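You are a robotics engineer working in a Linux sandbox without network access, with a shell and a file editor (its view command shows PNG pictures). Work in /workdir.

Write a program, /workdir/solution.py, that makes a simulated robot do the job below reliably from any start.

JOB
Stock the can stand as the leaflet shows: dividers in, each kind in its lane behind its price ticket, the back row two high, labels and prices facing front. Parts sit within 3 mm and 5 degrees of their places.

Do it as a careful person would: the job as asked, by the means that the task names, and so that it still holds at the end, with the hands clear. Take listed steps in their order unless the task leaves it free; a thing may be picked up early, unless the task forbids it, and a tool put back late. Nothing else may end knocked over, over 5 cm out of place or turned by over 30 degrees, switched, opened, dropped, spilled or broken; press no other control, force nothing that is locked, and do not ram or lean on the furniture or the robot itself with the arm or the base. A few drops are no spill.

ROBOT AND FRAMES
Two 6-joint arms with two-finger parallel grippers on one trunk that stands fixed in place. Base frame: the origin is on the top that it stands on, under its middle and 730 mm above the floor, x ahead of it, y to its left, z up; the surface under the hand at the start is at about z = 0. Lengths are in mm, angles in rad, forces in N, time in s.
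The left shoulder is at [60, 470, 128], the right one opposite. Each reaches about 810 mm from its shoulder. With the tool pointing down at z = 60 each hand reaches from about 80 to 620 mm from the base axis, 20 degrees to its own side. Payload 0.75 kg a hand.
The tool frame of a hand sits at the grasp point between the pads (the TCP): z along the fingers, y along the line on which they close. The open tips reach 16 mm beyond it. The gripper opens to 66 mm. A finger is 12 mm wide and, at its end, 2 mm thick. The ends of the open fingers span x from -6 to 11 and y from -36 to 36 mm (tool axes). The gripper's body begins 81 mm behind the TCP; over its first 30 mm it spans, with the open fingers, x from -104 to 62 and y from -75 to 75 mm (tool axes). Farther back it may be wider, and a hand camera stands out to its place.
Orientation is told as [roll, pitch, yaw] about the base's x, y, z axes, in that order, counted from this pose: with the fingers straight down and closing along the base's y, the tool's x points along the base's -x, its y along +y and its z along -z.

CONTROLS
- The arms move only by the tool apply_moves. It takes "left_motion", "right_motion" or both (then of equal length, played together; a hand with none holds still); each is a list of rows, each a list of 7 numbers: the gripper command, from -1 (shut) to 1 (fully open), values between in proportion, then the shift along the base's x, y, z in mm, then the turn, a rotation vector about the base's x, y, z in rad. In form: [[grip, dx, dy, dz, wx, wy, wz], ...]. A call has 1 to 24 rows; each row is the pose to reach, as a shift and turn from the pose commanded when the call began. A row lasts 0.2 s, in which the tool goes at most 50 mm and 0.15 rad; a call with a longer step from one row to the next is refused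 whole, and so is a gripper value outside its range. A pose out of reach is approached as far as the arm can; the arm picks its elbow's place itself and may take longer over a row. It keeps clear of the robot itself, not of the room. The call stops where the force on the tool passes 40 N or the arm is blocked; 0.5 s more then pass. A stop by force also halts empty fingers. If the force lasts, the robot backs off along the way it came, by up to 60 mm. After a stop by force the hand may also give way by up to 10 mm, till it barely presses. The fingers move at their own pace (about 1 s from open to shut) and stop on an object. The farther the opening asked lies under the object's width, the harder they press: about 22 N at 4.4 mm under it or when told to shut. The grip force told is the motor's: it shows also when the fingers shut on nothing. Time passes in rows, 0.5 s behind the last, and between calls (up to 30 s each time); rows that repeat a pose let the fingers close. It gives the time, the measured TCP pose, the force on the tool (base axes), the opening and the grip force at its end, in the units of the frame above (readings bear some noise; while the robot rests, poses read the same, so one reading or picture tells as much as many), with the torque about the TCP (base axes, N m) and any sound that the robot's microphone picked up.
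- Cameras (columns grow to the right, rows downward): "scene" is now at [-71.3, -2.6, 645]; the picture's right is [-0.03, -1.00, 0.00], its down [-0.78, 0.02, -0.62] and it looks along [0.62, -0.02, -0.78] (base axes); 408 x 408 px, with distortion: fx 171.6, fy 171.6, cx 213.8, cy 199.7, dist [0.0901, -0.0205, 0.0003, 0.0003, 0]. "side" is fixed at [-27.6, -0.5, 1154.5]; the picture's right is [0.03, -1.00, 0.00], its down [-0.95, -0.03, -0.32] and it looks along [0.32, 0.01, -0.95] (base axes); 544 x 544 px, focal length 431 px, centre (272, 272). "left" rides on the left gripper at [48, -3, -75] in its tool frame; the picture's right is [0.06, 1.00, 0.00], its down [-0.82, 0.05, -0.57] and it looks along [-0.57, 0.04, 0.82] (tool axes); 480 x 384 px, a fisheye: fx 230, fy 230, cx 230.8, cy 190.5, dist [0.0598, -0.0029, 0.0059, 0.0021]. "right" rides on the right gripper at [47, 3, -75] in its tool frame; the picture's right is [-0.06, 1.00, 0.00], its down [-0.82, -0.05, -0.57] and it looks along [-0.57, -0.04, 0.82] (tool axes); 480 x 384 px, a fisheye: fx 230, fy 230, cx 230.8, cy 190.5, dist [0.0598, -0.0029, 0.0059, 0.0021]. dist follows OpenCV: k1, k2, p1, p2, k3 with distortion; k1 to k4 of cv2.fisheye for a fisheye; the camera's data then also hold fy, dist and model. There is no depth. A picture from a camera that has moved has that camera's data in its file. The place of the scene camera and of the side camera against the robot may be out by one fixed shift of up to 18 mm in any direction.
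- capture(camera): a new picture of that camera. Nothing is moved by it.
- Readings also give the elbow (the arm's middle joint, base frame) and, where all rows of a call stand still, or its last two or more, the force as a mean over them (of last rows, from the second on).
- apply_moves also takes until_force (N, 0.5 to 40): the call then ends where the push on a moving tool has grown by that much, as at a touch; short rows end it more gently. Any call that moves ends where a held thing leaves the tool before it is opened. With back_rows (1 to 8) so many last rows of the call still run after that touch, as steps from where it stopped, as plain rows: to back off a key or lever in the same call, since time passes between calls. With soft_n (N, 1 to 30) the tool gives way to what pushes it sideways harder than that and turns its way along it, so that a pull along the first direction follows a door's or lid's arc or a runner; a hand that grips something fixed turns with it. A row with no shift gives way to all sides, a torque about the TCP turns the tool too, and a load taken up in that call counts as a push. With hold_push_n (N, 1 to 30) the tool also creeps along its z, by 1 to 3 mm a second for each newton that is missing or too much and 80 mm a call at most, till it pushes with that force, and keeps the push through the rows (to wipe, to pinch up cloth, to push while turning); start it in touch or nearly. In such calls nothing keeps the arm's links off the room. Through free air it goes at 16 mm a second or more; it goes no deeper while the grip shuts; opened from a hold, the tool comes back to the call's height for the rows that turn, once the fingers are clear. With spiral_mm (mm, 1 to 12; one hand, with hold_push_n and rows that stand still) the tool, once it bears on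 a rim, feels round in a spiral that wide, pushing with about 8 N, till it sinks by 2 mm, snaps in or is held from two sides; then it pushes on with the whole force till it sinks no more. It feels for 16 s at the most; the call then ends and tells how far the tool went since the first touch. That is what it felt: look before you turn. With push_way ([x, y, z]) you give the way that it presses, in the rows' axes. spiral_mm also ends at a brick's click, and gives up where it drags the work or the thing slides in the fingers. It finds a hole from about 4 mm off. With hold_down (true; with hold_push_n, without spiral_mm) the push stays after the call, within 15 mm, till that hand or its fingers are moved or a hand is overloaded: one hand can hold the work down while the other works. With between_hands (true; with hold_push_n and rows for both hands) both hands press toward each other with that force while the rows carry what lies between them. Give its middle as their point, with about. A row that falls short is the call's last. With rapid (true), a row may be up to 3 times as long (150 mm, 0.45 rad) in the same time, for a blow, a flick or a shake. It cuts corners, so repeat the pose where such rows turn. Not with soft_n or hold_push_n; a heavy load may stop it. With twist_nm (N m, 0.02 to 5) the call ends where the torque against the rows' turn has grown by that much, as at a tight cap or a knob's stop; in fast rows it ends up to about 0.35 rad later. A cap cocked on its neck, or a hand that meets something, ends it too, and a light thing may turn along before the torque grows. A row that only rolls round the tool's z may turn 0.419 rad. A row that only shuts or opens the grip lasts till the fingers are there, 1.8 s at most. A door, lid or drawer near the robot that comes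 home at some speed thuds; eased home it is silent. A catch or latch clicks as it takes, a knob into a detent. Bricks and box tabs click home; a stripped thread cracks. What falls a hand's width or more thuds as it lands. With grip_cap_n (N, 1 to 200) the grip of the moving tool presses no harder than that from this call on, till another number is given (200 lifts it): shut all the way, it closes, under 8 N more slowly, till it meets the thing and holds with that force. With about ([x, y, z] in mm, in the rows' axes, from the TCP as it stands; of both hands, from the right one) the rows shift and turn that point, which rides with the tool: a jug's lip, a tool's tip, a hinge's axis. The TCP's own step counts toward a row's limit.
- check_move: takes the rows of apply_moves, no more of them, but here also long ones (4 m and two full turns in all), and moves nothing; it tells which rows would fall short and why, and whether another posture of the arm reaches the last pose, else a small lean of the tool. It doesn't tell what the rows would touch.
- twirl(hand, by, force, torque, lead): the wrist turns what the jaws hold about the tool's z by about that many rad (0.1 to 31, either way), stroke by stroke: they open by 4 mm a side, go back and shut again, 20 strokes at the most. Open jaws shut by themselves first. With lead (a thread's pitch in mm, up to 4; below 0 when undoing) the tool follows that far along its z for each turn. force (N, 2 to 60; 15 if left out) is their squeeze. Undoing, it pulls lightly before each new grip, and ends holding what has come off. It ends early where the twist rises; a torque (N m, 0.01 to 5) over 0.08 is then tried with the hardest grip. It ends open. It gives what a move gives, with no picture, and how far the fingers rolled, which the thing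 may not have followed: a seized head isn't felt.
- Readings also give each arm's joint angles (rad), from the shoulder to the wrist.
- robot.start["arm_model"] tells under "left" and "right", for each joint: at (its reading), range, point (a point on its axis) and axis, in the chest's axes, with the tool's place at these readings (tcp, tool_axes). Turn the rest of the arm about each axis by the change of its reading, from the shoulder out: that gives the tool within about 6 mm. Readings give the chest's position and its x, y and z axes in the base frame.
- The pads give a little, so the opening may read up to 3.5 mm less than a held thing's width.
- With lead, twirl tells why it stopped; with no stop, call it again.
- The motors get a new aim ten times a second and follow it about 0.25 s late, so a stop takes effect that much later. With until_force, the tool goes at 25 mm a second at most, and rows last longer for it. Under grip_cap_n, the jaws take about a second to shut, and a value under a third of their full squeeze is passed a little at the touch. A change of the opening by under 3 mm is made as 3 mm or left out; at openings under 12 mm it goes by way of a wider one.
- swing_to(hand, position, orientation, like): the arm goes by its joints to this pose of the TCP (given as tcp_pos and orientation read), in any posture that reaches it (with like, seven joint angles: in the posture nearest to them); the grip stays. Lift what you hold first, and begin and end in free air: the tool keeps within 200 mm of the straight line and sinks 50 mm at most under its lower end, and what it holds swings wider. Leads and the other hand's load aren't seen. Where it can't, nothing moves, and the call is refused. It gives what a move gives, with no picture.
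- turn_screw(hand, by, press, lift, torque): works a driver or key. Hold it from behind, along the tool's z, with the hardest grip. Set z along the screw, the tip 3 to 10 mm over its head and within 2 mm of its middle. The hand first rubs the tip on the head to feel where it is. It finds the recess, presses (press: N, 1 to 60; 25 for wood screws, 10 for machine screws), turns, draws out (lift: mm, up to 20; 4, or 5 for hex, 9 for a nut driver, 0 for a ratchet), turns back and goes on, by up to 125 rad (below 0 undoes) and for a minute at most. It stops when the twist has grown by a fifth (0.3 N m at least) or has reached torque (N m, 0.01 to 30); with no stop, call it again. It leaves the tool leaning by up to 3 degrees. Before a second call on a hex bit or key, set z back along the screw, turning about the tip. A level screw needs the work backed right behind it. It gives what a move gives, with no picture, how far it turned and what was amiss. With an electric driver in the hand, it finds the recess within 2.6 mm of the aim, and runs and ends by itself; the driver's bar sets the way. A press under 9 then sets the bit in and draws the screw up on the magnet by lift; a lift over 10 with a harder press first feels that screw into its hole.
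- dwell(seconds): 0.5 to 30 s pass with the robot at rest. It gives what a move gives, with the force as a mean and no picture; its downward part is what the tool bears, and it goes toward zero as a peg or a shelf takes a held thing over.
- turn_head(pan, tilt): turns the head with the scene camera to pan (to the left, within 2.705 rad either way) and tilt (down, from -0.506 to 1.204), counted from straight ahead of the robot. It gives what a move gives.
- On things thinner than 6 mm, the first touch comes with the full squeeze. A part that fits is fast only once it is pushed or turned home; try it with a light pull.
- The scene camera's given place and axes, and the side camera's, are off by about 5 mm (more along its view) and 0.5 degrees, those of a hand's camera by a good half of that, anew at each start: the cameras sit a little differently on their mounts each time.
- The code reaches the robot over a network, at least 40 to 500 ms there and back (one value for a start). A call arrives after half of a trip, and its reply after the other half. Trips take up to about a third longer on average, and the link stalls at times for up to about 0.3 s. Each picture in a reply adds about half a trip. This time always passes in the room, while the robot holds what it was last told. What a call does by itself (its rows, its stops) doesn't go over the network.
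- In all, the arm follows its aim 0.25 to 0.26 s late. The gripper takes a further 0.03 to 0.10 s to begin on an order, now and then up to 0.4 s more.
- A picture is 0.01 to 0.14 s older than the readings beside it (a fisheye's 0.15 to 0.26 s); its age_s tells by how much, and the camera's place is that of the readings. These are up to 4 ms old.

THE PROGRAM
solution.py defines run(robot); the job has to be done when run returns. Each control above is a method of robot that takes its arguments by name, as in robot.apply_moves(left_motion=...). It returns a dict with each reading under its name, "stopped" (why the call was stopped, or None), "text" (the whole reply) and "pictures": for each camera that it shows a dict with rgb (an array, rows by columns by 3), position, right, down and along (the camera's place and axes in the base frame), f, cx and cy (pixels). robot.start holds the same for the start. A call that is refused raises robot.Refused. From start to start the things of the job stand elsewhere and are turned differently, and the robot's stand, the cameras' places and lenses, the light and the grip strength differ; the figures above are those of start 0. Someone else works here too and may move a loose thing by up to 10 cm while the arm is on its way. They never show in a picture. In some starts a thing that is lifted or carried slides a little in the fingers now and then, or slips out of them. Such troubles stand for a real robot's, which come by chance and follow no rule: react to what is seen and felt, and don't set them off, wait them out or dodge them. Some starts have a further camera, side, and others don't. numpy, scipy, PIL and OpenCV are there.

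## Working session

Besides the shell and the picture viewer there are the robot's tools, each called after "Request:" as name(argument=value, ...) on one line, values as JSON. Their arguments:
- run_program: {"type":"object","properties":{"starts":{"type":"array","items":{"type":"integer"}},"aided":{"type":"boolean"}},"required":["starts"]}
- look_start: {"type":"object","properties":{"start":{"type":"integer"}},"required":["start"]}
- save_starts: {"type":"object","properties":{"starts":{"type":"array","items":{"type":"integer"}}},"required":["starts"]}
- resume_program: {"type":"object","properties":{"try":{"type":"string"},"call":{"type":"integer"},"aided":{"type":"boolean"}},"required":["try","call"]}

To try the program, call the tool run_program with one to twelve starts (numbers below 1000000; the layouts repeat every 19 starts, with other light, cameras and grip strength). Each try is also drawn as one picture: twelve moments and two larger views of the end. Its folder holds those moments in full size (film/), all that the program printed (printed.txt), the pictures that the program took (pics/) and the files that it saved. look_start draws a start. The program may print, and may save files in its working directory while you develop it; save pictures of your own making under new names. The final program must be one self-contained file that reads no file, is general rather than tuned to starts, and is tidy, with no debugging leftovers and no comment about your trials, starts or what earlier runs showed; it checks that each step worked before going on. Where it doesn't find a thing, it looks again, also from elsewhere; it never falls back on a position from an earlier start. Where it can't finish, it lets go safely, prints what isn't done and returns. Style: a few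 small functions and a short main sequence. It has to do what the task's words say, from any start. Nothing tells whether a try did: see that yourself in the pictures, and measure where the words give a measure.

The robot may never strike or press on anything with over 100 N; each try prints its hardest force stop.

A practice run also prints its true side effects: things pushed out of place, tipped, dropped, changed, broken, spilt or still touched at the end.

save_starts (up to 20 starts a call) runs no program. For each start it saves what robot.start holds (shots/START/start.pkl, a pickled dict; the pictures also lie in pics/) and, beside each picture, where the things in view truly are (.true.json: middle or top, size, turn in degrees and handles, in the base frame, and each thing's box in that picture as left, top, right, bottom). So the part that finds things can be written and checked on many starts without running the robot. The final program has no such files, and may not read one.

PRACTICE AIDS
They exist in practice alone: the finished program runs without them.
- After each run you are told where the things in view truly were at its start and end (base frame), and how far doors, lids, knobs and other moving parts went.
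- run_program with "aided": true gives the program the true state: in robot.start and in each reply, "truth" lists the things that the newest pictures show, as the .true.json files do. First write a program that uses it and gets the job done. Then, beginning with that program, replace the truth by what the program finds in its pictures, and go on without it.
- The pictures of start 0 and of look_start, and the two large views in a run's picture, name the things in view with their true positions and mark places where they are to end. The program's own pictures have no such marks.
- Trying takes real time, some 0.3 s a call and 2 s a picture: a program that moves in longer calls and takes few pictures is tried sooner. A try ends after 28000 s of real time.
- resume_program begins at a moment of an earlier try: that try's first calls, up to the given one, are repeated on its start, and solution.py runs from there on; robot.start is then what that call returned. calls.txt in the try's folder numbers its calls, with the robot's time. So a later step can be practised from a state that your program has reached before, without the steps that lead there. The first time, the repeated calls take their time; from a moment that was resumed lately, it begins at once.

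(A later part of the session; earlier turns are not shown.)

```bash
cd /workdir && cat src/70_skills.py src/80_job.py
```

```text
# ---------------------------------------------------------------- looking at parts

def survey(scene, height):
    """Looks over the table with both hands and notes all parts but those that are known to be in the stand."""
    views = []
    for arm in scene.arms:
        arm.set_grip(OPEN)
        for ahead, y in (50, 220), (130, 220), (220, 220), (310, 230), (370, 390), (280, 400), (190, 400), (110, 390):
            travel(scene, arm, hand_pose((arm.shoulder[0] + ahead, arm.side * y, height), 0, 0))
            views.append(scene.look(arm))
    hints = [(part.shape, part.colour, part.pose) for part in scene.parts] + layout()
    scene.parts = [part for part in scene.resting() if in_stand(part.pose)]
    for view in views:
        view.around = [thing for thing in view.around if thing[0] is STAND or thing[0] in scene.parts]
    wanted = collections.Counter((shape, colour) for shape, colour, _ in layout())
    wanted.subtract((part.shape, part.colour) for part in scene.parts)
    for part in find_parts(views, wanted, standing, hints):
        scene.parts.append(part)
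        if part.shape is CAN:
            part.pose = part.pose @ flat(0, 0, 0, label_turn(views, part, part.pose, expected=False))


def leeway(part, shift):
    """How a resting part may lie off its noted pose; a slot of the stand leaves it only its own plane."""
    if part.shape is CAN and stacked(part.pose):
        return doubt((min(shift, 2.0), min(shift, 2.0), 1.2), (2, 2, 0.05), pose((0, 0, 30)))
    if part.shape is CAN:
        return doubt((shift, shift, 0.3 if in_stand(part.pose) else 1.0), (0.1, 0.1, 0.05))
    if in_stand(part.pose):
        return doubt((0.4, 0.8, 3), (5, 0.7, 0.4)) if part.shape is TICKET else doubt((0.8, 0.4, 3), (0.4, 1.5, 0.2))
    turn = min(shift, 6.0)
    return doubt((shift, shift, 0.6), (1.2, 0.6, turn) if part.shape is DIVIDER else (0.8, 1.5, turn))


def sight(scene, view, part, shift):
    """Corrects a resting part's pose from a picture, or finds that the part is missing."""
    fit = relocate(view, part.shape, part.pose, leeway(part, shift), leeway(part, 9.0), part)
    hits, count = tint_counts(view, part.shape, part.colour, fit.pose, part)
    if fit.amount < 10 or fit.support < (0.36 if hits + 3 > 0.4 * count else 0.58):
        part.missing = True
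        raise Trouble(f"the {part} is not where it was")
    part.pose = fit.pose


def glimpse(view, part, shift):
    """Corrects the pose of a part that is mostly hidden, if enough of it shows."""
    fit = locate(view, part.shape, part.pose, leeway(part, shift), part)
    if fit.amount > 12 and fit.support > 0.55:
        part.pose = fit.pose


def inspect(scene, arm, part, grasp):
    """Looks at a part from just before its grasp, and notes where it is and which way it faces."""
    back, aside, up = HANDLING[part.shape].peek
    tips = part.pose @ grasp
    level = flat(*tips[:3, 3], heading_of(tips))
    point = carry(level, (-back, aside * np.sign(carry(inv(level), arm.shoulder)[1]), up))
    upright = hand_pose(point, heading_of(tips), 12 * DEG)
    if part.shape is TICKET:
        heading = yaw_of(part.pose) + np.sign(carry(inv(part.pose), arm.shoulder)[1]) * -40 * DEG
        upright = hand_pose(carry(flat(*tips[:3, 3], heading), (-35, 0, 55)), heading, 15 * DEG)
    arm.set_grip(OPEN)
    travel(scene, arm, upright if part.shape is not CAN and strain(arm, upright) < 5 else moved(tips, point - tips[:3, 3]))
    view = scene.look(arm)
    sight(scene, view, part, 4.0)
    if part.shape is CAN:
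        part.pose = part.pose @ flat(0, 0, 0, label_turn([view], part, part.pose))


def squared(shape, hold):
    """A part's pose in the hand, made to lie evenly between the pads."""
    across = hold[1, :3] * (1, 1, 0) if shape is CAN else hold[1, :3].round()
    hold = pose(turn=np.cross(hold[:3, :3] @ across, (0, 1, 0))) @ hold
    hold[1, 3] = 0
    return hold


def check_hold(scene, arm):
    """Looks at the part in the hand and notes how it sits in the fingers."""
    part = arm.held
    view = scene.look(arm)
    if abs(arm.opening - HANDLING[part.shape].width + 1) > (5 if part.shape is CAN else 1.9):
        arm.lose()
    arm.hold = squared(part.shape, arm.hold)
    fit_hold(view, arm, *((0.2, 0.37) if part.shape is DIVIDER else (1.8, 0.48)))
    return view


def fit_hold(view, arm, slide, good):
    """Notes where a picture shows the held part, which can slide and turn only along the pads."""
    aside, roll = (0.8, 0.3) if arm.held.shape is CAN else (0.2, 0.1)
    near, wide = (doubt((far, aside, far), (roll, min(1.5 * far, 8), roll), inv(arm.hold)) for far in (slide, 9.0))
    fit = relocate(view, arm.held.shape.lifted, arm.tips @ arm.hold, near, wide, arm.held, good)
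    if fit.support > 0.35:
        arm.hold = inv(arm.tips) @ fit.pose


def watch(scene, arm):
    """Has the other hand see how the part sits lengthwise, which the holding hand's own camera cannot."""
    helper = scene.other(arm)
    if helper.parked:
        helper.set_grip(OPEN)
        route(scene, helper, hand_pose((50, arm.tips[1, 3] + helper.side * 205, 160), -helper.side * 80 * DEG, 25 * DEG))
    fit_hold(scene.look(helper), arm, 3.0, 0.6)


# ---------------------------------------------------------------- taking and putting

DIVIDER_APPROACH = -7, 0, 112
DIP_DRIFT = 0.7, -0.3, 0


def take(scene, arm, part, grasp):
    """Grips a part and lifts it out of whatever it stands in."""
    handling = HANDLING[part.shape]
    above = part.shape.shell[:, 2].max() - grasp[2, 3] + 12
    travel(scene, arm, raised(part.pose @ grasp, above))
    sight(scene, scene.look(arm), part, 1.5)
    tips = flat(*part.pose[:3, 3], yaw_of(part.pose)) @ grasp
    tips[:3, 3] = (part.pose @ grasp)[:3, 3]
    arm.set_grip(handling.opening)
    arm.settle(raised(tips, above), 2.0)
    arm.glide(tips, pace=12.0)
    arm.settle(tips, 1.2)
    arm.set_grip(SHUT)
    arm.held, arm.hold = part, inv(arm.tips) @ part.pose
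    arm.glide(raised(arm.tips, clear_height(scene, part, part.pose, 25) + 8), pace=12.0)
    view = check_hold(scene, arm)
    if part.shape is CAN:
        turn = label_turn([view], part, arm.tips @ arm.hold)
        arm.hold = arm.hold @ flat(0, 0, 0, turn)
        if abs(turn) > 10 * DEG:
            raise Trouble(f"the {part} sits in the hand the wrong way round")


def clear_height(scene, part, T, least=0):
    """How far above T a part is clear of the things around it."""
    return next(h for h in range(least, 400, 3) if scene.clearance(carry(raised(T, h), part.shape.shell), part) > 5.5)


def line_up(scene, arm, goal, within):
    """Brings the part in the hand to just above a pose, by sight."""
    arm.glide(raised(goal, 7) @ inv(arm.hold), pace=12.0)
    check_hold(scene, arm)
    arm.settle(raised(goal, 6.5), within, arm.hold)


def height_over(arm, T):
    return (arm.tips @ arm.hold - T)[2, 3]


def press(arm, *goals):
    """Moves the part in the hand through poses, as far as it goes."""
    arm.glide(*[goal @ inv(arm.hold) for goal in goals], pace=6.0, free=False)


def to_and_fro(way, reaches):
    return [np.outer(np.interp(range(1, 23), (0, 6, 17, 22), (0, reach, -reach, 0)), way) for reach in reaches]


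def work_down(arm, goal, sways, depth=4.0):
    """Shifts the part in the hand over a pose and sways it down to that height; tells whether it got there."""
    shift = (goal - arm.tips @ arm.hold)[:2, 3]
    for sway in sways:
        arm.feel(shift, sway * (1 if sway[0] @ shift >= 0 else -1), depth)
        shift = np.zeros(2)
        if height_over(arm, goal) < 0:
            return True
    return False


def enter_slot(scene, arm, rim, across):
    """Lowers the part onto the mouth of its slot and feels to both sides; tells whether it sank in."""
    line_up(scene, arm, rim, 1.0)
    arm.dip(max(2.5, height_over(arm, rim) - 1.5))
    return work_down(arm, raised(rim, -3.2), to_and_fro(across, (1.5, 1.5, 2.2, 3.0, 3.5)))


def seat_ticket(scene, arm, target):
    """Enters the slot with the nearer corner first, and works the ticket down along the slot's nearer end."""
    near = np.sign(arm.shoulder[1])
    corner = pose((0, 25 * near, 0))
    tipped = target @ corner @ pose(turn=(-7 * DEG * near, 0, 0)) @ inv(corner)
    if enter_slot(scene, arm, moved(tipped, (0, -3 * near, LIP_TOP - target[2, 3])), (1, 0)):
        work_down(arm, moved(target, (0, 2 * near, 6)), to_and_fro((0, 1), (1.0, 1.0, 1.5, 2.0, 2.5)))
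    return height_over(arm, target) < 7


def seat_divider(scene, arm, target):
    """Enters the gap in the middle rail clear of the back wall, slides to that wall, and goes down along it."""
    watch(scene, arm)
    arm.settle(moved(target, DIVIDER_APPROACH), 2.0, arm.hold)
    if enter_slot(scene, arm, moved(target, (-7, 0, RAIL_TOP - target[2, 3])), (0, 1)):
        for x, z in (-6, 38), (2, 33), (1, -4):
            press(arm, moved(target, (x, 0, z)))
    return height_over(arm, target) < 7


def set_down(scene, arm, target):
    """Stands the part on a level floor."""
    over = raised(target, clear_height(scene, arm.held, target))
    arm.glide(over @ inv(arm.hold), pace=12.0)
    arm.settle(over, 1.5, arm.hold)
    line_up(scene, arm, target, 0.9)
    for _ in range(2):
        if height_over(arm, target) > 1.2:
            arm.dip(height_over(arm, target) + 2, free=False)
    return height_over(arm, target) < 3


def nest(scene, arm, target):
    """Dabs the can onto the one below until its foot drops into that one's rim, a closer fit than the arm can aim for."""
    lower = min(scene.resting(), key=lambda part: np.linalg.norm((part.pose - raised(target, -CAN_HEIGHT))[:3, 3]))
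    for dab in range(8):
        arm.glide(flat(*lower.pose[:2, 3], target[2, 3] + CAN_FOOT + 7) @ inv(arm.hold), pace=12.0)
        glimpse(check_hold(scene, arm), lower, 1.0)
        if apart(lower.pose, target) > 2.4:
            lower.placed = False
            raise Upset(f"the lower {lower} has shifted")
        rim = flat(*lower.pose[:2, 3], target[2, 3] + CAN_FOOT)
        search = 0.6 * (dab > 2) * np.array([np.cos(2.4 * dab), np.sin(2.4 * dab), 0])
        arm.settle(moved(rim, carry(flat(0, 0, 6, heading_of(arm.tips)), search - DIP_DRIFT)), 0.7, arm.hold)
        arm.dip(height_over(arm, rim) + 5, free=False)
        if height_over(arm, rim) < -0.8:
            check_hold(scene, arm)
            if height_over(arm, rim) < -1.5:
                return True
    return False


def put(scene, arm, target):
    """Carries the part in the hand to a target, sets it down or into its slot, and lets go."""
    part = arm.held
    seat = nest if stacked(target) else {TICKET: seat_ticket, DIVIDER: seat_divider}.get(part.shape, set_down)
    seat = seat if in_stand(target) else set_down
    over = moved(target, DIVIDER_APPROACH) if seat is seat_divider else raised(target, clear_height(scene, part, target) + 16)
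    for _ in range(5):
        try:
            route(scene, arm, over @ inv(arm.hold))
            check_hold(scene, arm)
            if seat(scene, arm, target):
                return let_go(arm, target)
        except Upset:
            raise
        except Trouble as trouble:
            if not arm.held:
                raise
            print(trouble)
        lift_clear(scene, arm)
    raise Trouble(f"the {part} does not go into its place")


def lift_clear(scene, arm):
    arm.glide(raised(arm.tips, clear_height(scene, arm.held, arm.tips @ arm.hold, 15)), pace=12.0)


def let_go(arm, target):
    """Opens the fingers and draws them up and off the part."""
    part, arm.held, T = arm.held, None, arm.tips @ arm.hold
    part.pose = target if in_stand(target) and part.shape is not CAN else flat(*T[:2, 3], target[2, 3], yaw_of(T))
    arm.set_grip(HANDLING[part.shape].opening)
    top = carry(part.pose, part.shape.shell)[:, 2].max()
    arm.glide(raised(arm.tips, top + 14 - arm.tips[2, 3]), pace=12.0)


# ---------------------------------------------------------------- the job

def layout():
    """Shape, colour and place of each part, step by step as on the leaflet; inner lanes come before outer ones."""
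    lanes = ("yellow", PITCH / 2), ("red", -PITCH / 2), ("green", -1.5 * PITCH), ("blue", 1.5 * PITCH)
    front, back = (LIP_BACK + RAIL_FRONT) / 2, (RAIL_BACK + WALL_FRONT) / 2
    places = [(DIVIDER, "white", flat((LIP_BACK + WALL_FRONT) / 2, y, 8)) for y in (-PITCH, 0, PITCH)]
    places += [(TICKET, colour, flat(TICKET_SLOT, y, 13.3)) for colour, y in sorted(lanes, key=lambda lane: -lane[1])]
    for x, z in (back, BACK_FLOOR), (front, FRONT_FLOOR), (back, BACK_FLOOR + CAN_HEIGHT - CAN_FOOT):
        places += [(CAN, colour, flat(x, y, z)) for colour, y in lanes]
    return places


def is_at(T, place, within):
    miss = gap(T, place)
    return apart(T, place) < within and miss[2] > -within - 0.5 and np.linalg.norm(miss[3:]) < 1.6 * within * DEG


def occupants(scene, place):
    return [part for part in scene.resting() if np.linalg.norm((part.pose - place)[:3, 3]) < 20]


def open_places(scene):
    return [entry for entry in layout() if not any(part.placed for part in occupants(scene, entry[2]))]


def fill(scene, shape, colour, place):
    """Brings a part to its place, by way of a stopover where that is needed, and sees that it sits there."""
    parts = [part for part in occupants(scene, place) or scene.resting()
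             if (part.shape, part.colour, part.placed) == (shape, colour, False)]
    if not parts:
        raise Trouble(f"no {colour} {shape.name} was found")
    for _ in range(6):
        part, arm, grasp, target = plan(scene, parts, place)
        known = part.pose
        inspect(scene, arm, part, grasp)
        if not is_at(part.pose, place, 2.0) and abs(wrap(yaw_of(part.pose) - yaw_of(known))) < 8 * DEG:
            take(scene, arm, part, grasp)
            put(scene, arm, target)
            inspect(scene, arm, part, grasp)
            parts = [part]
        part.placed = is_at(part.pose, place, 2.0)
        if part.placed:
            return
    raise Trouble(f"the {part} is not in its place")


def review(scene):
    """Looks at the stand from its front; a part that is no longer in its place has to be put there again."""
    views = []
    for arm, y in itertools.product(scene.arms, (130, 40)):
        arm.set_grip(OPEN)
        travel(scene, arm, hand_pose((-60, arm.side * y, 200), -arm.side * 25 * DEG, 25 * DEG))
        views.append(scene.look(arm))
    scene.reviewed = views


def withdraw(scene):
    """Frees both hands after a mishap, standing what they still hold on the table, and takes them up."""
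    for arm in scene.arms:
        if arm.held:
            lift_clear(scene, arm)
            spots = [flat(-100, arm.side * y, 0, yaw_of(arm.tips @ arm.hold)) for y in (80, 0, 160, -80)]
            put(scene, arm, (vacant(scene, arm.held, spots, 85) or spots)[0])
        elif not arm.parked:
            arm.set_grip(max(arm.grip, min(OPEN, arm.opening + 10)))
            arm.glide(raised(arm.tips, np.clip(170 - arm.tips[2, 3], 10, 70)), pace=12.0)


def stock(scene):
    """Fills the places in their order; after each mishap it looks over the table anew, from another height."""
    mishaps, height = collections.Counter(), 200
    while places := open_places(scene):
        try:
            if height:
                withdraw(scene)
                survey(scene, height)
                height = None
                continue
            fill(scene, *places[0])
            if len(places) in (5, 1):
                review(scene)
        except Trouble as trouble:
            print(trouble)
            mishaps[len(places)] += 1
            if mishaps[len(places)] > 5:
                return
            height = (200, 170, 220, 150)[mishaps[len(places)] % 4]


def finish(scene):
    """Takes both hands clear of the work and tells what is not done."""
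    try:
        if open_places(scene):
            withdraw(scene)
        for arm in scene.arms:
            park(scene, arm)
    except Trouble as trouble:
        print(trouble)
    for shape, colour, place in open_places(scene):
        print(f"Not done: the {colour} {shape.name} at {place[:3, 3].round()} mm in the stand")


def run(robot):
    scene = Scene(robot)
    try:
        find_stand(scene)
        for arm in scene.arms:
            calibrate_arm(scene, arm)
        stock(scene)
    except (Trouble, robot.Refused) as trouble:
        print(trouble)
    finish(scene)
```

```bash
cd /workdir && cat dev/tail.py dev/m2.py; cat lg sm; cat load.py; cat fits2.py; cat tr.py; cat dabs.py
```

```text
# ================= dev logging
import pickle, time, sys, os
np.set_printoptions(precision=1, suppress=True, linewidth=170)
LOG = dict(views=[], moves=[]); LF = open('dev.txt', 'w'); CLOCK = [0, 0]
def log(*a): print(f'[{CLOCK[1]} {CLOCK[0]:.0f}s]', *a, file=LF, flush=True)
def d6(v): return np.r_[v[:3], np.degrees(v[3:])]
class Spy:
    def __init__(s, r): s.r = r; s.start = r.start; s.Refused = r.Refused; s.truth = r.start.get('truth')
    def __getattr__(s, n):
        def f(**k):
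            r = getattr(s.r, n)(**k); CLOCK[1] += 1; CLOCK[0] = r.get('clock', CLOCK[0]); s.truth = r.get('truth', s.truth)
            if n == 'capture':
                p = r['pictures'][k['camera']]; LOG['views'].append(dict(pic={a: b for a, b in p.items() if a != 'rgb'}, cam=k['camera'], truth=r.get('truth'), call=CLOCK[1], fits=[]))
            else:
                s.last = r
                if r.get('stopped') or any(w in r['text'] for w in ('sound', 'short', 'heard', 'left the')): log('TEXT', [l for l in r['text'].split('\n') if not l.startswith(('left_', 'right_', 'chest', 'head', 'clock')) and 'allow a turn' not in l])
            return r
        return f
_look, _locate, _command, _capture = Scene.look, locate, Arm.command, Scene.capture
def shape_name(s): return {id(STAND): 'STAND', id(CAN): 'CAN', id(DIVIDER): 'DIVIDER', id(TICKET): 'TICKET'}.get(id(s), 'FINGERS')
def capture(self, camera):
    v = _capture(self, camera); v.rec = LOG['views'][-1]; v.rec['pose'] = v.pose
    v.rec['around'] = [(shape_name(s), P, g, getattr(k, 'colour', None)) for k, s, P, g in v.around]
    return v
def look(self, arm, *a, **k):
    before = arm.tips; v = _look(self, arm, *a, **k)
    v.rec.update(pose=v.pose, mount=arm.mount, opening=arm.opening, state=self.state.copy(), q=arm.q, held=arm.held and (shape_name(arm.held.shape), arm.hold, arm.held.colour))
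    log('look', arm.name, 'sure' if v.sure else 'UNSURE', 'sup %.2f amt %.0f' % (v.fit.support, v.fit.amount), 'bias', d6(six(arm.bias)), 'jump', d6(gap(before, arm.tips)))
    return v
def locate(view, shape, prior, spread, *a, **k):
    f = _locate(view, shape, prior, spread, *a, **k)
    if hasattr(view, 'rec'): view.rec['fits'].append(dict(shape=shape_name(shape), cam=view.pose, prior=prior, spread=spread, pose=f.pose, support=f.support, amount=f.amount))
    return f
def command(self, aims, *a, **k):
    q0, lag0 = self.q, self.aim - self.q
    try: _command(self, aims, *a, **k)
    finally: LOG['moves'].append(dict(arm=self.name, q0=q0, lag0=lag0, aims=aims, q=self.q, held=self.held is not None, call=CLOCK[1], opening=self.opening, force=self.robot.last[self.name + '_contact_force']))
_glide = Arm.glide
def glide(self, *goals, **k):
    _glide(self, *goals, **k); log('  glide', self.name, goals[-1][:3, 3], 'miss', d6(gap(goals[-1], self.tips)), 'op %.1f' % self.opening, 'F', self.robot.last[self.name + '_contact_force'])
Scene.look, Scene.capture, Arm.command, Arm.glide = look, capture, command, glide
def dev(main):
    def run(robot):
        LOG['start'] = {k: v for k, v in robot.start.items() if k != 'pictures'}; t = time.time()
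        try: main(Spy(robot))
        finally: pickle.dump(LOG, open('dev.pkl', 'wb')); log('real %.0f s, cpu %.0f' % (time.time() - t, time.process_time()))
    return run
def truth_near(scene, part):
    base = flat(*scene.state[:2], 0, scene.state[2]); c = carry(part.pose, (0, 0, {CAN: 44, DIVIDER: 45, TICKET: 20}[part.shape]))
    ts = [(np.linalg.norm(carry(base, t['centre']) - c), i, t) for i, t in enumerate(scene.robot.truth or [])]
    if not ts or min(ts)[0] > 30: return ''
    t = min(ts)[2]; return 'TRUE %s yaw %d tilt %d z %s' % (np.array(t['centre']), t['yaw'] + 90, t['tilt'], t['foot_top_z'][0])
def wrapped(name, after=None, before=None):
    f = globals()[name]
    def g(*a, **k):
        if before: before(*a, **k)
        r = f(*a, **k)
        if after: after(r, *a, **k)
        return r
    globals()[name] = g
SC = []
wrapped('plan', after=lambda r, sc, *a: log('PLAN', r[0], r[1].name, 'head %.0f tilt %.0f' % (heading_of(r[2]) / DEG, np.arccos(-r[2][2, 2]) / DEG), 'from', d6(six(r[0].pose))[[0, 1, 2, 5]], 'to', d6(six(r[3]))[[0, 1, 2, 5]]))
_relocate = relocate
def relocate(view, *a):
    f = _relocate(view, *a); fs = view.rec['fits']
    if fs[-1]['pose'] is not f.pose: fs[-2:] = fs[-1], fs[-2]
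    elif len(fs) > 1 and fs[-2]['prior'] is fs[-1]['prior']: log(' WIDE fit wins over %.2f' % fs[-2]['support'])
    return f
_sight0 = sight
def sight(sc, view, part, *a):
    ok = False
    try: _sight0(sc, view, part, *a); ok = True
    finally: _sight(ok, view, part)
def _sight(r, view, part, *a):
    f = view.rec['fits'][-1]; log(' sight', part, r, 'sup %.2f amt %.0f' % (f['support'], f['amount']), 'tint', tint_counts(view, part.shape, part.colour, f['pose'], part), 'pose', d6(six(f['pose'])), 'step', d6(gap(f['prior'], f['pose'])), truth_near(SC[0], part))
def _hold(r, sc, arm):
    f = LOG['views'][-1]['fits'][-1]
    log(' hold', 'sup %.2f amt %.0f op %.1f' % (f['support'], f['amount'], arm.opening), 'step', d6(gap(inv(arm.tips) @ f['prior'], inv(arm.tips) @ f['pose'])), 'pose', d6(six(arm.tips @ arm.hold)), truth_near(sc, Part(arm.held.shape, '', arm.tips @ arm.hold)))
wrapped('check_hold', after=_hold); wrapped('watch', after=_hold, before=lambda *a: log('WATCH'))
wrapped('label_turn', after=lambda r, *a, **k: log(' label %.0f match %.2f' % (r / DEG, label_turn.match)))
wrapped('survey', after=lambda r, sc, *a: [log(' found', p, '%.2f' % p.score, d6(six(p.pose))[[0, 1, 2, 5]]) for p in sc.parts if not p.placed])
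for n in 'take', 'put', 'let_go': wrapped(n, before=lambda *a, n=n: log(n.upper()))
def spy_move(name):
    f = getattr(Arm, name)
    def g(self, *a, **k):
        P = self.hold if self.held else np.eye(4); b = self.tips @ P; f(self, *a, **k)
        log('  ' + name, np.round(np.r_[a[0], np.abs(a[1]).max(), a[2]] if name == 'feel' else a[0], 1), 'did', d6(gap(b, self.tips @ P)), 'at', d6(six(self.tips @ P))[:6 if self.held else 3], 'Fz', self.robot.last[self.name + '_contact_force'][2])
    setattr(Arm, name, g)
for n in 'nudge', 'dip', 'feel': spy_move(n)
wrapped('enter_slot', after=lambda r, sc, arm, *a: log('ENTER', arm.held, r))
wrapped('work_down', after=lambda r, arm, *a: log('WORK', r))
_print = print
def print(*a, **k):
    if not k: log('PRINT', *a)
    if k: _print(*a, **k)
_run = run
_Scene_init = Scene.__init__
def _init(self, robot): _Scene_init(self, robot); SC.append(self)
Scene.__init__ = _init
wrapped('fill', before=lambda sc, shape, colour, place: log('=====', colour, shape.name, place[:3, 3]))
wrapped('nest', after=lambda r, sc, arm, t: log('NEST', arm.held, r, d6(gap(t, arm.tips @ arm.hold))))
wrapped('review', before=lambda *a: log('REVIEW')); wrapped('withdraw', before=lambda *a: log('WITHDRAW'))
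wrapped('glimpse', after=lambda r, view, part, s: _sight('glimpse', view, part))
def main(robot):
    try: _run(robot)
    finally: LOG['state'] = SC[0].state; LOG['parts'] = [(p.shape.name, p.colour, p.pose, p.placed) for p in SC[0].parts]
run = dev(main)
#!/bin/bash
# lg run from to [exclude regex] [width]
awk -F'[][ ]' -v a=$2 -v b=$3 '$2>=a && $2<=b' runs/$1/dev.txt | grep -Ev "${4:-look}" | sed -E 's/ +/ /g; s/\[ /[/g; s/ [0-9]+s\]/]/' | cut -c1-${5:-150}
#!/bin/bash
# sm RUN : one-line-per-event summary
for d in runs/$1_*; do echo "## $d $(tail -1 $d/dev.txt)"; grep -E "PRINT|=====|TEXT|NEST" $d/dev.txt | awk '/=====/{cur=$4" "$5" "$6$7$8$9$10; sub(/\[/,"",cur); split($0,a,"[][]"); n=split(a[4],b," "); cur=$4" "$5"@"int(b[1])","int(b[3]); next} /NEST/{if($6=="True")next} {sub(/ [0-9]+s\]/,"]"); print "  " substr($0,1,'${2:-110}') " <" cur ">"}'; done
import pickle,glob,cv2,numpy as np,os
import core
from core import *
np.set_printoptions(precision=1,suppress=True,linewidth=170)
SH=dict(STAND=STAND,CAN=CAN,DIVIDER=DIVIDER,TICKET=TICKET)
def load(run):
    L=pickle.load(open(run+'/dev.pkl','rb'))
    fs=sorted([f for f in glob.glob(run+'/pics/*.png') if not os.path.basename(f).startswith('000_')],key=lambda f:int(os.path.basename(f).split('_')[0]))
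    fs=fs[len(fs)-len(L['views']):]
    for f,v in zip(fs,L['views']):
        assert v['cam'] in f; v['file']=f
    return L
def view(rec):
    p=dict(rec['pic']); p['rgb']=cv2.imread(rec['file'])[...,::-1].copy()
    v=View(p)
    if rec.get('pose') is not None: v.pose=rec['pose']
    v.around=[((k,i),SH[s],P,g) if s!="STAND" else (STAND,STAND,P,g) for i,(s,P,g,k) in enumerate(rec["around"]) if s in SH]
    if 'mount' in rec:
        v.in_hand=[('arm',finger_shape(rec['opening']),inv(rec['mount']),1.5)]
        if rec.get('held'): v.in_hand.append(('held',SH[rec['held'][0]],inv(rec['mount'])@rec['held'][1],2.0))
    v.rec=rec
    return v
def draw(v,items,scale=2,flip=True,text=None):
    im=cv2.resize(v.rgb[...,::-1],None,fx=scale,fy=scale,interpolation=cv2.INTER_CUBIC)
    for shape,T,col in items:
        s=shape.edges(v.eye(T))[:,0]
        for u in v.pixels(T,s):
            x,y=((u+.5)*scale-.5).round().astype(int)
            if 0<=x<im.shape[1] and 0<=y<im.shape[0]: im[y,x]=col
    if flip and v.fisheye: im=im[::-1,::-1].copy()
    if text: cv2.putText(im,text,(3,14),cv2.FONT_HERSHEY_SIMPLEX,0.5,(0,255,255),1)
    return im
KINDS={'herring can':'blue','pineapple can':'yellow','tomato paste can':'red','baked beans can':'green'}
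def truth_parts(truth,base):
    out=[]
    for t in truth:
        n=t['name']; m=np.array(t['centre'],float); yaw=np.radians(t['yaw']+90)
        if n=='divider': s,k,h=DIVIDER,'white',45
        elif 'ticket' in n: s,k,h=TICKET,n.split()[0],20
        else: s,k,h=CAN,KINDS[n],44
        out.append((s,k,base@flat(m[0],m[1],m[2]-h,yaw)))
    return out
def base_of(state): return flat(state[0],state[1],0,state[2])
RUNS=['runs/007_start1','runs/007_start9']+[f'runs/008_start{s}' for s in (0,4,10,14,5,7)]
def all_truth(L):
    d={}
    for r in L['views']:
        for t in r['truth'] or []: d[(t['name'],)+tuple(t['centre'])]=t
    return list(d.values())
def true_base(L):
    """base->stand from the true places of seated dividers/tickets"""
    b=base_of(L['state']); xs,ys=[],[]
    for t in all_truth(L):
        c=carry(b,t['centre'])
        if t['name']=='divider' and t['foot_top_z'][0]==8 and t['tilt']==0 and abs(c[0]-91)<9 and abs(c[1])<80:
            ys.append(t['centre'][1]-round(c[1]/PITCH)*PITCH); xs.append(t['centre'][0]-92)
    return flat(-max(xs),-np.median(ys))
# fits2.py run:call ... : draws the last part fit of these calls
from load import *
from mont import mont
import sys
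ims=[]; LL={}
for a in sys.argv[1:]:
    run,call=a.split(':'); L=LL.get(run) or LL.setdefault(run,load('runs/'+run))
    r=next(r for r in L['views'] if r['call']==int(call)); v=view(r)
    it=[(SH[f['shape']],f['pose'],(255,0,255)) for f in r['fits'] if f['shape'] in('CAN','DIVIDER','TICKET')][-1:]
    im=draw(v,it,2)[120:768,260:740].copy(); cv2.putText(im,a,(3,14),0,0.5,(0,255,255)); ims.append(im)
mont(ims,'v/a.png',4,0.8)
# tr.py run from to name : changes of the true poses
from load import *
import sys
L=pickle.load(open('runs/'+sys.argv[1]+'/dev.pkl','rb')); seen=set()
for r in L['views']:
    for t in r['truth'] or []:
        k=(t['name'],*t['centre'],t['yaw'],t['tilt'])
        if k not in seen and int(sys.argv[2])<=r['call']<=int(sys.argv[3]) and sys.argv[4] in t['name']: print(r['call'],k)
        seen.add(k)
from load import *
import re,sys
def vec(s): return np.array([float(x) for x in s.split()])
def dabs(run):
    out=[]; lines=open(run+'/dev.txt').read().split('\n'); cur=None
    for i,l in enumerate(lines):
        if 'PLAN' in l: head=float(re.search(r'head (\S+)',l)[1]); tilt=float(re.search(r'tilt (\S+)',l)[1]); who=l.split()[3]+' '+l.split()[5]
        if ' hold sup' in l: hold=vec(re.search(r'pose \[([^\]]*)',l)[1]); ht=re.search(r'TRUE \[([^\]]*)',l); ht=vec(ht[1]) if ht else None
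        if 'glimpse' in l:
            lt=re.search(r'TRUE \[([^\]]*)',l); cur=dict(low=vec(re.search(r'pose \[([^\]]*)',l)[1]),hold=hold,ht=ht,lt=vec(lt[1]) if lt else None,who=who,head=head,tilt=tilt,call=int(l[1:].split()[0]),sup=float(re.search(r'sup (\S+)',l)[1]),amt=float(re.search(r'amt (\S+)',l)[1]),n=0)
        if cur and ('  dip' in l or 'nudge' in l):
            cur['n']+=1
            if '  dip' in l and float(l.split()[3])>5.5:
                nxt=lines[i+1]
                if 'nudge' not in nxt and not('  dip' in nxt and float(nxt.split()[3])>-8):
                    did=vec(re.search(r'did \[([^\]]*)',l)[1]); at=vec(re.search(r'at \[([^\]]*)',l)[1]); cur['at']=at; cur['from']=at-did
                    cur['ok']=any('NEST' in x and 'True' in x for x in lines[i+1:i+4]); out.append(cur); cur=None
    return out
if __name__=='__main__':
    ims=[]
    for run in sorted(glob.glob(f'runs/{sys.argv[1]}_*')):
        D=dabs(run)
        for who in dict.fromkeys(d['who'] for d in D):
            g=[d for d in D if d['who']==who]; R=flat(0,0,0,-g[0]['head']*DEG)[:2,:2]
            e=np.array([R@((carry(pose(d['hold'][:3],d['hold'][3:]*DEG),(0,0,44))-d['low'][:3])[:2]-(d['ht']-d['lt'])[:2]) for d in g if d['ht'] is not None and d['lt'] is not None]+[[0,0]])
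            ze=[d['hold'][2]+44-d['ht'][2] for d in g if d['ht'] is not None]
            print(run[-7:],who.ljust(12),'n',len(g),'ok',sum(d['ok'] for d in g),'head %.0f tilt %.0f'%(g[0]['head'],g[0]['tilt']),'vis err',e[:-1].mean(0) if len(e)>1 else '',e[:-1].std(0) if len(e)>1 else '','zerr %.1f'%np.mean(ze or [0]),'hover z %.1f+-%.1f'%(np.mean([d['hold'][2] for d in g])-141,np.std([d['hold'][2] for d in g])),'amt %.0f moves %.1f'%(np.mean([d['amt'] for d in g]),np.mean([d['n'] for d in g])))
            if len(g)>11:
                im=np.full((300,300,3),255,np.uint8)
                for r in 1,2,3: cv2.circle(im,(150,150),r*45,(200,200,200))
                for d in g:
                    a,b=[R@(d[k]-d['low'])[:2] for k in('from','at')]; P=lambda p:(int(150-p[1]*45),int(150-p[0]*45)); c=(0,160,0) if d['ok'] else (0,160,255) if d['at'][2]<140.6 else (0,0,220)
                    cv2.line(im,P(a),P(b),c); cv2.circle(im,P(b),3,c,-1)
                cv2.putText(im,run[-7:]+' '+who,(3,14),0,.45,(0,0,0)); ims.append(im)
    from mont import mont
    if ims: mont(ims,'v/a.png',4)
```

```bash
cd /workdir && cat dev/m3.py; cat slips.py; python3 slips.py 2>&1 | tail -20 | cut -c1-200
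```

```text
def main(robot):
    scene = Scene(robot); SC.append(scene); find_stand(scene)
    for arm in scene.arms: calibrate_arm(scene, arm)
    survey(scene, scene.arms); L = layout(); LOG['pecks'] = []; rng = np.random.default_rng(int(abs(robot.start['right_tcp_pos'][0]) * 10))
    try:
        for lane in 0, 1, 2, 3:
            shape, colour, place = L[7 + lane]; log('=====', colour)
            try:
                part, arm, grasp, target = plan(scene, loose(scene, shape, colour), place)
                if target is not place: continue
                inspect(scene, arm, part, grasp); take(scene, arm, part, grasp); put(scene, arm, target); inspect(scene, arm, part, grasp)
                lower = part; lower.placed = True; top = raised(place, 88); first = lower.pose
                part, arm, grasp, target = plan(scene, loose(scene, shape, colour), top)
                if target is not top: continue
                inspect(scene, arm, part, grasp); take(scene, arm, part, grasp)
                route(scene, arm, raised(top, 22) @ inv(arm.hold)); sight(scene, check_hold(scene, arm), lower, 1.0); arm.ease = True
                for trial in range(24):
                    c = CLOCK[1]; V = trial % 4; lean, along = [(0, -0.4), (3, -1.2), (5, -1.6), (-3, 0.2)][V]
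                    h = heading_of(arm.tips); ahead, left = np.array([np.cos(h), np.sin(h), 0]), np.array([-np.sin(h), np.cos(h), 0])
                    jit = rng.normal(0, 0.5, 2)
                    def goal(): return moved(flat(*lower.pose[:2, 3], 142 + 0.42 * abs(lean)), np.r_[(along + jit[0]) * ahead + (0.3 + jit[1]) * left, lean * DEG * left])
                    arm.glide(raised(goal(), 6) @ inv(arm.hold), pace=12.0); view = check_hold(scene, arm); sight(scene, view, lower, 1.0)
                    rim = flat(*lower.pose[:2, 3], 141); hov = CLOCK[1]
                    arm.settle(raised(goal(), 4.5), 0.7, arm.hold); off = (arm.tips @ arm.hold - rim)[:3, 3]
                    arm.dip(height_over(arm, rim) + 5.0, free=False); mid = (arm.tips @ arm.hold - rim)[:3, 3]
                    view = check_hold(scene, arm); end2 = (arm.tips @ arm.hold - rim)[:3, 3]; T = arm.tips @ arm.hold
                    arm.held = None; part.pose = T; arm.set_grip(60.0); view = scene.look(arm)
                    fit = locate(view, CAN, T, doubt((2, 2, 2), (3, 3, 0.05), pose((0, 0, 30))), part, draws=1500); part.pose = fit.pose
                    free = gap(rim, fit.pose); tilt = np.hypot(*free[3:5]) / DEG
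                    log('TRIAL', colour, V, 'from', off, 'mid', mid, 'seen', end2, 'free', d6(free), 'sup %.2f' % fit.support, 'low', (lower.pose - first)[:2, 3], truth_near(scene, part))
                    LOG['pecks'].append(dict(colour=colour, arm=arm.name, V=V, off=off, mid=mid, seen=end2, free=free, held=gap(rim, T), low=(lower.pose - first)[:2, 3], heading=h, hov=hov, call=CLOCK[1], tilt=tilt, reach=np.linalg.norm(arm.wrist(arm.tips))))
                    if trial > 14 and tilt < 1.5: break
                    arm.settle(flat(*fit.pose[:2, 3], 138, yaw_of(fit.pose)) @ grasp, 1.5)
                    arm.set_grip(SHUT); arm.held, arm.hold = part, inv(arm.tips) @ part.pose
                    arm.glide(raised(arm.tips, 14), pace=12.0); check_hold(scene, arm)
                arm.ease = False; arm.held = part; arm.hold = inv(arm.tips) @ part.pose; part.pose = flat(*part.pose[:3, 3]); arm.held = None
                arm.glide(raised(arm.tips, 42), pace=12.0); part.placed = True
            except Trouble as t:
                log('TROUBLE', t); break
    finally:
        LOG['state'] = scene.state
run = dev(main)
from load import *
import re
for run in sorted(glob.glob('runs/01[6-9]_*')+glob.glob('runs/02[3-9]_*')+glob.glob('runs/0[3-9]*')):
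    try: lines=open(run+'/dev.txt').read().split('\n')
    except: continue
    takes=0; ev=[]
    for i,l in enumerate(lines):
        if l.endswith('TAKE'): takes+=1; t0=i
        if 'PLAN' in l: what=' '.join(l.split()[3:6]); 
        if 'left the tool' in l:
            put=any(x.endswith('PUT') for x in lines[t0:i]); nxt=next((x for x in lines[i:] if 'glide' in x),'')
            ev.append('%s#%d %s %s r%s'%(l[1:].split()[0],takes,what,'carry' if put else 'lift',re.search(r'row (\d+)',l)[1]))
    if ev or takes>12: print(run[5:],takes,ev)
018_start1 31 []
018_start10 30 ['279#8 blue can left lift r5']
018_start11 36 []
018_start14 23 []
018_start3 28 ['158#4 white divider left lift r5']
018_start4 34 []
018_start5 33 []
018_start6 27 []
018_start7 27 ['664#22 blue can left lift r5']
018_start8 34 []
018_start9 25 ['398#12 red can left carry r4']
019_start1 4 ['204#4 yellow can right lift r7']
026_start0 29 ['126#3 white divider left lift r6', '434#14 blue can left carry r6', '928#29 green can right carry r6']
026_start1 35 []
026_start3 25 []
026_start4 30 []
026_start5 55 ['163#4 white divider right lift r7', '389#11 yellow can right lift r6']
026_start6 31 []
026_start7 22 ['642#22 red can right carry r5']
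026_start8 36 []
```

```bash
cd /workdir && ./sm 026 100 | grep -v "NEST" | cut -c1-130 | awk '{k=$0; sub(/\[[0-9]+\]/,"",k); if(k!=p)print; p=k}' | head -70; ls runs | wc -l; du -sh runs; df -h . | tail -1
```

```text
## runs/026_start0 [1107 2191s] real 2057 s, cpu 234
  [126] TEXT ['stopped in row 6 (left hand): the held thing left the tool; the commanded pose is now t <white divider@91,8>
  [126] PRINT the white divider is not in the left hand <white divider@91,8>
  [434] TEXT ['stopped in row 6 (left hand): the held thing left the tool; the commanded pose is now t <blue can@131,52>
  [434] PRINT the blue can is not in the left hand <blue can@131,52>
  [799] PRINT the yellow can is not in its place <yellow can@131,136>
  [928] TEXT ['stopped in row 6 (right hand): the held thing left the tool; the commanded pose is now  <green can@131,136>
  [928] PRINT the green can is not in the right hand <green can@131,136>
  [965] PRINT no green can was found <green can@131,136>
  [1107] PRINT Not done: the green can at [ 131. -102.  137.] mm in the stand <green can@131,136>
  [1107] PRINT Not done: the blue can at [131. 102. 137.] mm in the stand <green can@131,136>
## runs/026_start1 [1545 3148s] real 2876 s, cpu 158
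  [733] PRINT the yellow can is not in its place <yellow can@131,136>
  [1317] PRINT the lower yellow can has shifted <yellow can@131,136>
## runs/026_start3 [803 1685s] real 1584 s, cpu 144
  [571] TEXT ["right hand out of reach, approached as far as the arm can: row 4 (row 4: the arm would  <yellow can@131,136>
  [572] TEXT ["right hand out of reach, approached as far as the arm can: row 1 (row 1: the arm would  <yellow can@131,136>
  [574] PRINT the right hand does not get to where it is sent <yellow can@131,136>
  [616] TEXT ["right hand out of reach, approached as far as the arm can: row 4 (row 4: the arm would  <yellow can@131,136>
  [617] TEXT ["right hand out of reach, approached as far as the arm can: row 1 (row 1: the arm would  <yellow can@131,136>
  [619] PRINT the right hand does not get to where it is sent <yellow can@131,136>
  [661] TEXT ["right hand out of reach, approached as far as the arm can: row 3 (row 3: the arm would  <yellow can@131,136>
  [662] TEXT ["right hand out of reach, approached as far as the arm can: row 2 (row 2: the arm would  <yellow can@131,136>
  [663] TEXT ["right hand out of reach, approached as far as the arm can: row 1 (row 1: the arm would  <yellow can@131,136>
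  [664] PRINT the right hand does not get to where it is sent <yellow can@131,136>
  [706] TEXT ["right hand out of reach, approached as far as the arm can: row 4 (row 4: the arm would  <yellow can@131,136>
  [707] TEXT ["right hand out of reach, approached as far as the arm can: row 2 (row 2: the arm would  <yellow can@131,136>
  [708] TEXT ["right hand out of reach, approached as far as the arm can: row 1 (row 1: the arm would  <yellow can@131,136>
  [709] PRINT the right hand does not get to where it is sent <yellow can@131,136>
  [752] TEXT ["right hand out of reach, approached as far as the arm can: row 3 (row 3: the arm would  <yellow can@131,136>
  [755] TEXT ["right hand out of reach, approached as far as the arm can: row 1 (row 1: the arm would  <yellow can@131,136>
  [755] PRINT the right hand does not get to where it is sent <yellow can@131,136>
  [797] TEXT ["right hand out of reach, approached as far as the arm can: row 4 (row 4: the arm would  <yellow can@131,136>
  [798] TEXT ["right hand out of reach, approached as far as the arm can: row 2 (row 2: the arm would  <yellow can@131,136>
  [800] PRINT the right hand does not get to where it is sent <yellow can@131,136>
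  [803] PRINT Not done: the yellow can at [131.  34. 137.] mm in the stand <yellow can@131,136>
  [803] PRINT Not done: the red can at [131. -34. 137.] mm in the stand <yellow can@131,136>
  [803] PRINT Not done: the green can at [ 131. -102.  137.] mm in the stand <yellow can@131,136>
  [803] PRINT Not done: the blue can at [131. 102. 137.] mm in the stand <yellow can@131,136>
## runs/026_start4 [2032 3729s] real 3514 s, cpu 202
  [903] PRINT the yellow can does not go into its place <yellow can@131,136>
  [1183] PRINT the lower yellow can has shifted <yellow can@131,136>
  [1896] PRINT the lower blue can has shifted <blue can@131,136>
## runs/026_start5 [3216 5899s] real 5318 s, cpu 366
  [163] TEXT ['stopped in row 7 (right hand): the held thing left the tool; the commanded pose is now  <white divider@91,8>
  [163] PRINT the white divider is not in the right hand <white divider@91,8>
  [389] TEXT ['stopped in row 6 (right hand): the held thing left the tool; the commanded pose is now  <yellow can@131,52>
  [389] PRINT the yellow can is not in the right hand <yellow can@131,52>
  [1087] PRINT the lower yellow can has shifted <yellow can@131,136>
  [1350] PRINT the yellow can is not in its place <yellow can@131,136>
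  [3216] PRINT Not done: the yellow can at [131.  34. 137.] mm in the stand <yellow can@131,136>
  [3216] PRINT Not done: the red can at [131. -34. 137.] mm in the stand <yellow can@131,136>
  [3216] PRINT Not done: the green can at [ 131. -102.  137.] mm in the stand <yellow can@131,136>
  [3216] PRINT Not done: the blue can at [131. 102. 137.] mm in the stand <yellow can@131,136>
## runs/026_start6 [1462 2504s] real 2410 s, cpu 157
  [1022] PRINT the blue can does not go into its place <blue can@131,136>
  [1080] PRINT the lower blue can has shifted <blue can@131,136>
## runs/026_start7 [821 1630s] real 1593 s, cpu 157
  [642] TEXT ['stopped in row 5 (right hand): the held thing left the tool; the commanded pose is now  <red can@131,136>
  [642] PRINT the red can is not in the right hand <red can@131,136>
  [679] PRINT no red can was found <red can@131,136>
  [821] PRINT Not done: the red can at [131. -34. 137.] mm in the stand <red can@131,136>
  [821] PRINT Not done: the green can at [ 131. -102.  137.] mm in the stand <red can@131,136>
  [821] PRINT Not done: the blue can at [131. 102. 137.] mm in the stand <red can@131,136>
## runs/026_start8 [1574 2866s] real 2659 s, cpu 174
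  [779] PRINT the yellow can is not in its place <yellow can@131,136>
  [1298] PRINT the lower yellow can has shifted <yellow can@131,136>
74
3.3G	runs
/dev/vda        252G  5.3G   76G   7% /
```

```bash
cd /workdir && python3 tr.py 026_start0 400 1107 "beans" | tail -3; python3 tr.py 026_start0 425 480 "herring" | tail -4; python3 tr.py 026_start7 630 821 "tomato" | tail -3; python3 tr.py 018_start9 390 500 "tomato" | tail -3; ls runs/026_start0 runs/026_start0/film; cat mont.py
```

```text
565 ('baked beans can', 347.0, -132.0, 130.0, -90.0, 1)
568 ('baked beans can', 347.0, -132.0, 67.0, -90.0, 0)
575 ('baked beans can', 347.0, -132.0, 62.0, -90.0, 0)
433 ('herring can', 385.0, 305.0, 81.0, -140.0, 0)
439 ('herring can', 360.0, 173.0, 50.0, 174.0, 90)
631 ('tomato paste can', 220.0, 1.0, 44.0, -120.0, 0)
641 ('tomato paste can', 219.0, -1.0, 78.0, -120.0, 0)
647 ('tomato paste can', 212.0, -6.0, 27.0, -124.0, 90)
449 ('tomato paste can', 432.0, -54.0, 197.0, -91.0, 25)
456 ('tomato paste can', 432.0, -41.0, 168.0, -73.0, 63)
460 ('tomato paste can', 121.0, 13.0, 27.0, -68.0, 90)
runs/026_start0:
calls.txt
dev.pkl
dev.txt
film
film.png
pics
printed.txt
solution.py

runs/026_start0/film:
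00_0s.png
01_55s.png
02_135s.png
03_196s.png
04_309s.png
05_504s.png
06_787s.png
07_1026s.png
08_1264s.png
09_1478s.png
10_1819s.png
11_2191s.png
import sys,cv2,numpy as np
def mont(files,out,cols=3,scale=1.0,crop=None):
    ims=[]
    for f in files:
        im=cv2.imread(f) if isinstance(f,str) else f
        if im is None: continue
        if crop: im=im[crop[1]:crop[3],crop[0]:crop[2]]
        im=cv2.resize(im,None,fx=scale,fy=scale,interpolation=cv2.INTER_CUBIC)
        if isinstance(f,str): cv2.putText(im,f[-32:],(3,12),cv2.FONT_HERSHEY_SIMPLEX,0.4,(0,255,255),1)
        ims.append(im)
    h=max(i.shape[0] for i in ims);w=max(i.shape[1] for i in ims)
    rows=(len(ims)+cols-1)//cols
    M=np.zeros((rows*h,cols*w,3),np.uint8)
    for k,i in enumerate(ims): M[k//cols*h:k//cols*h+i.shape[0],k%cols*w:k%cols*w+i.shape[1]]=i
    cv2.imwrite(out,M)
if __name__=='__main__':
    mont(sys.argv[4:],sys.argv[1],int(sys.argv[2]),float(sys.argv[3]))
```

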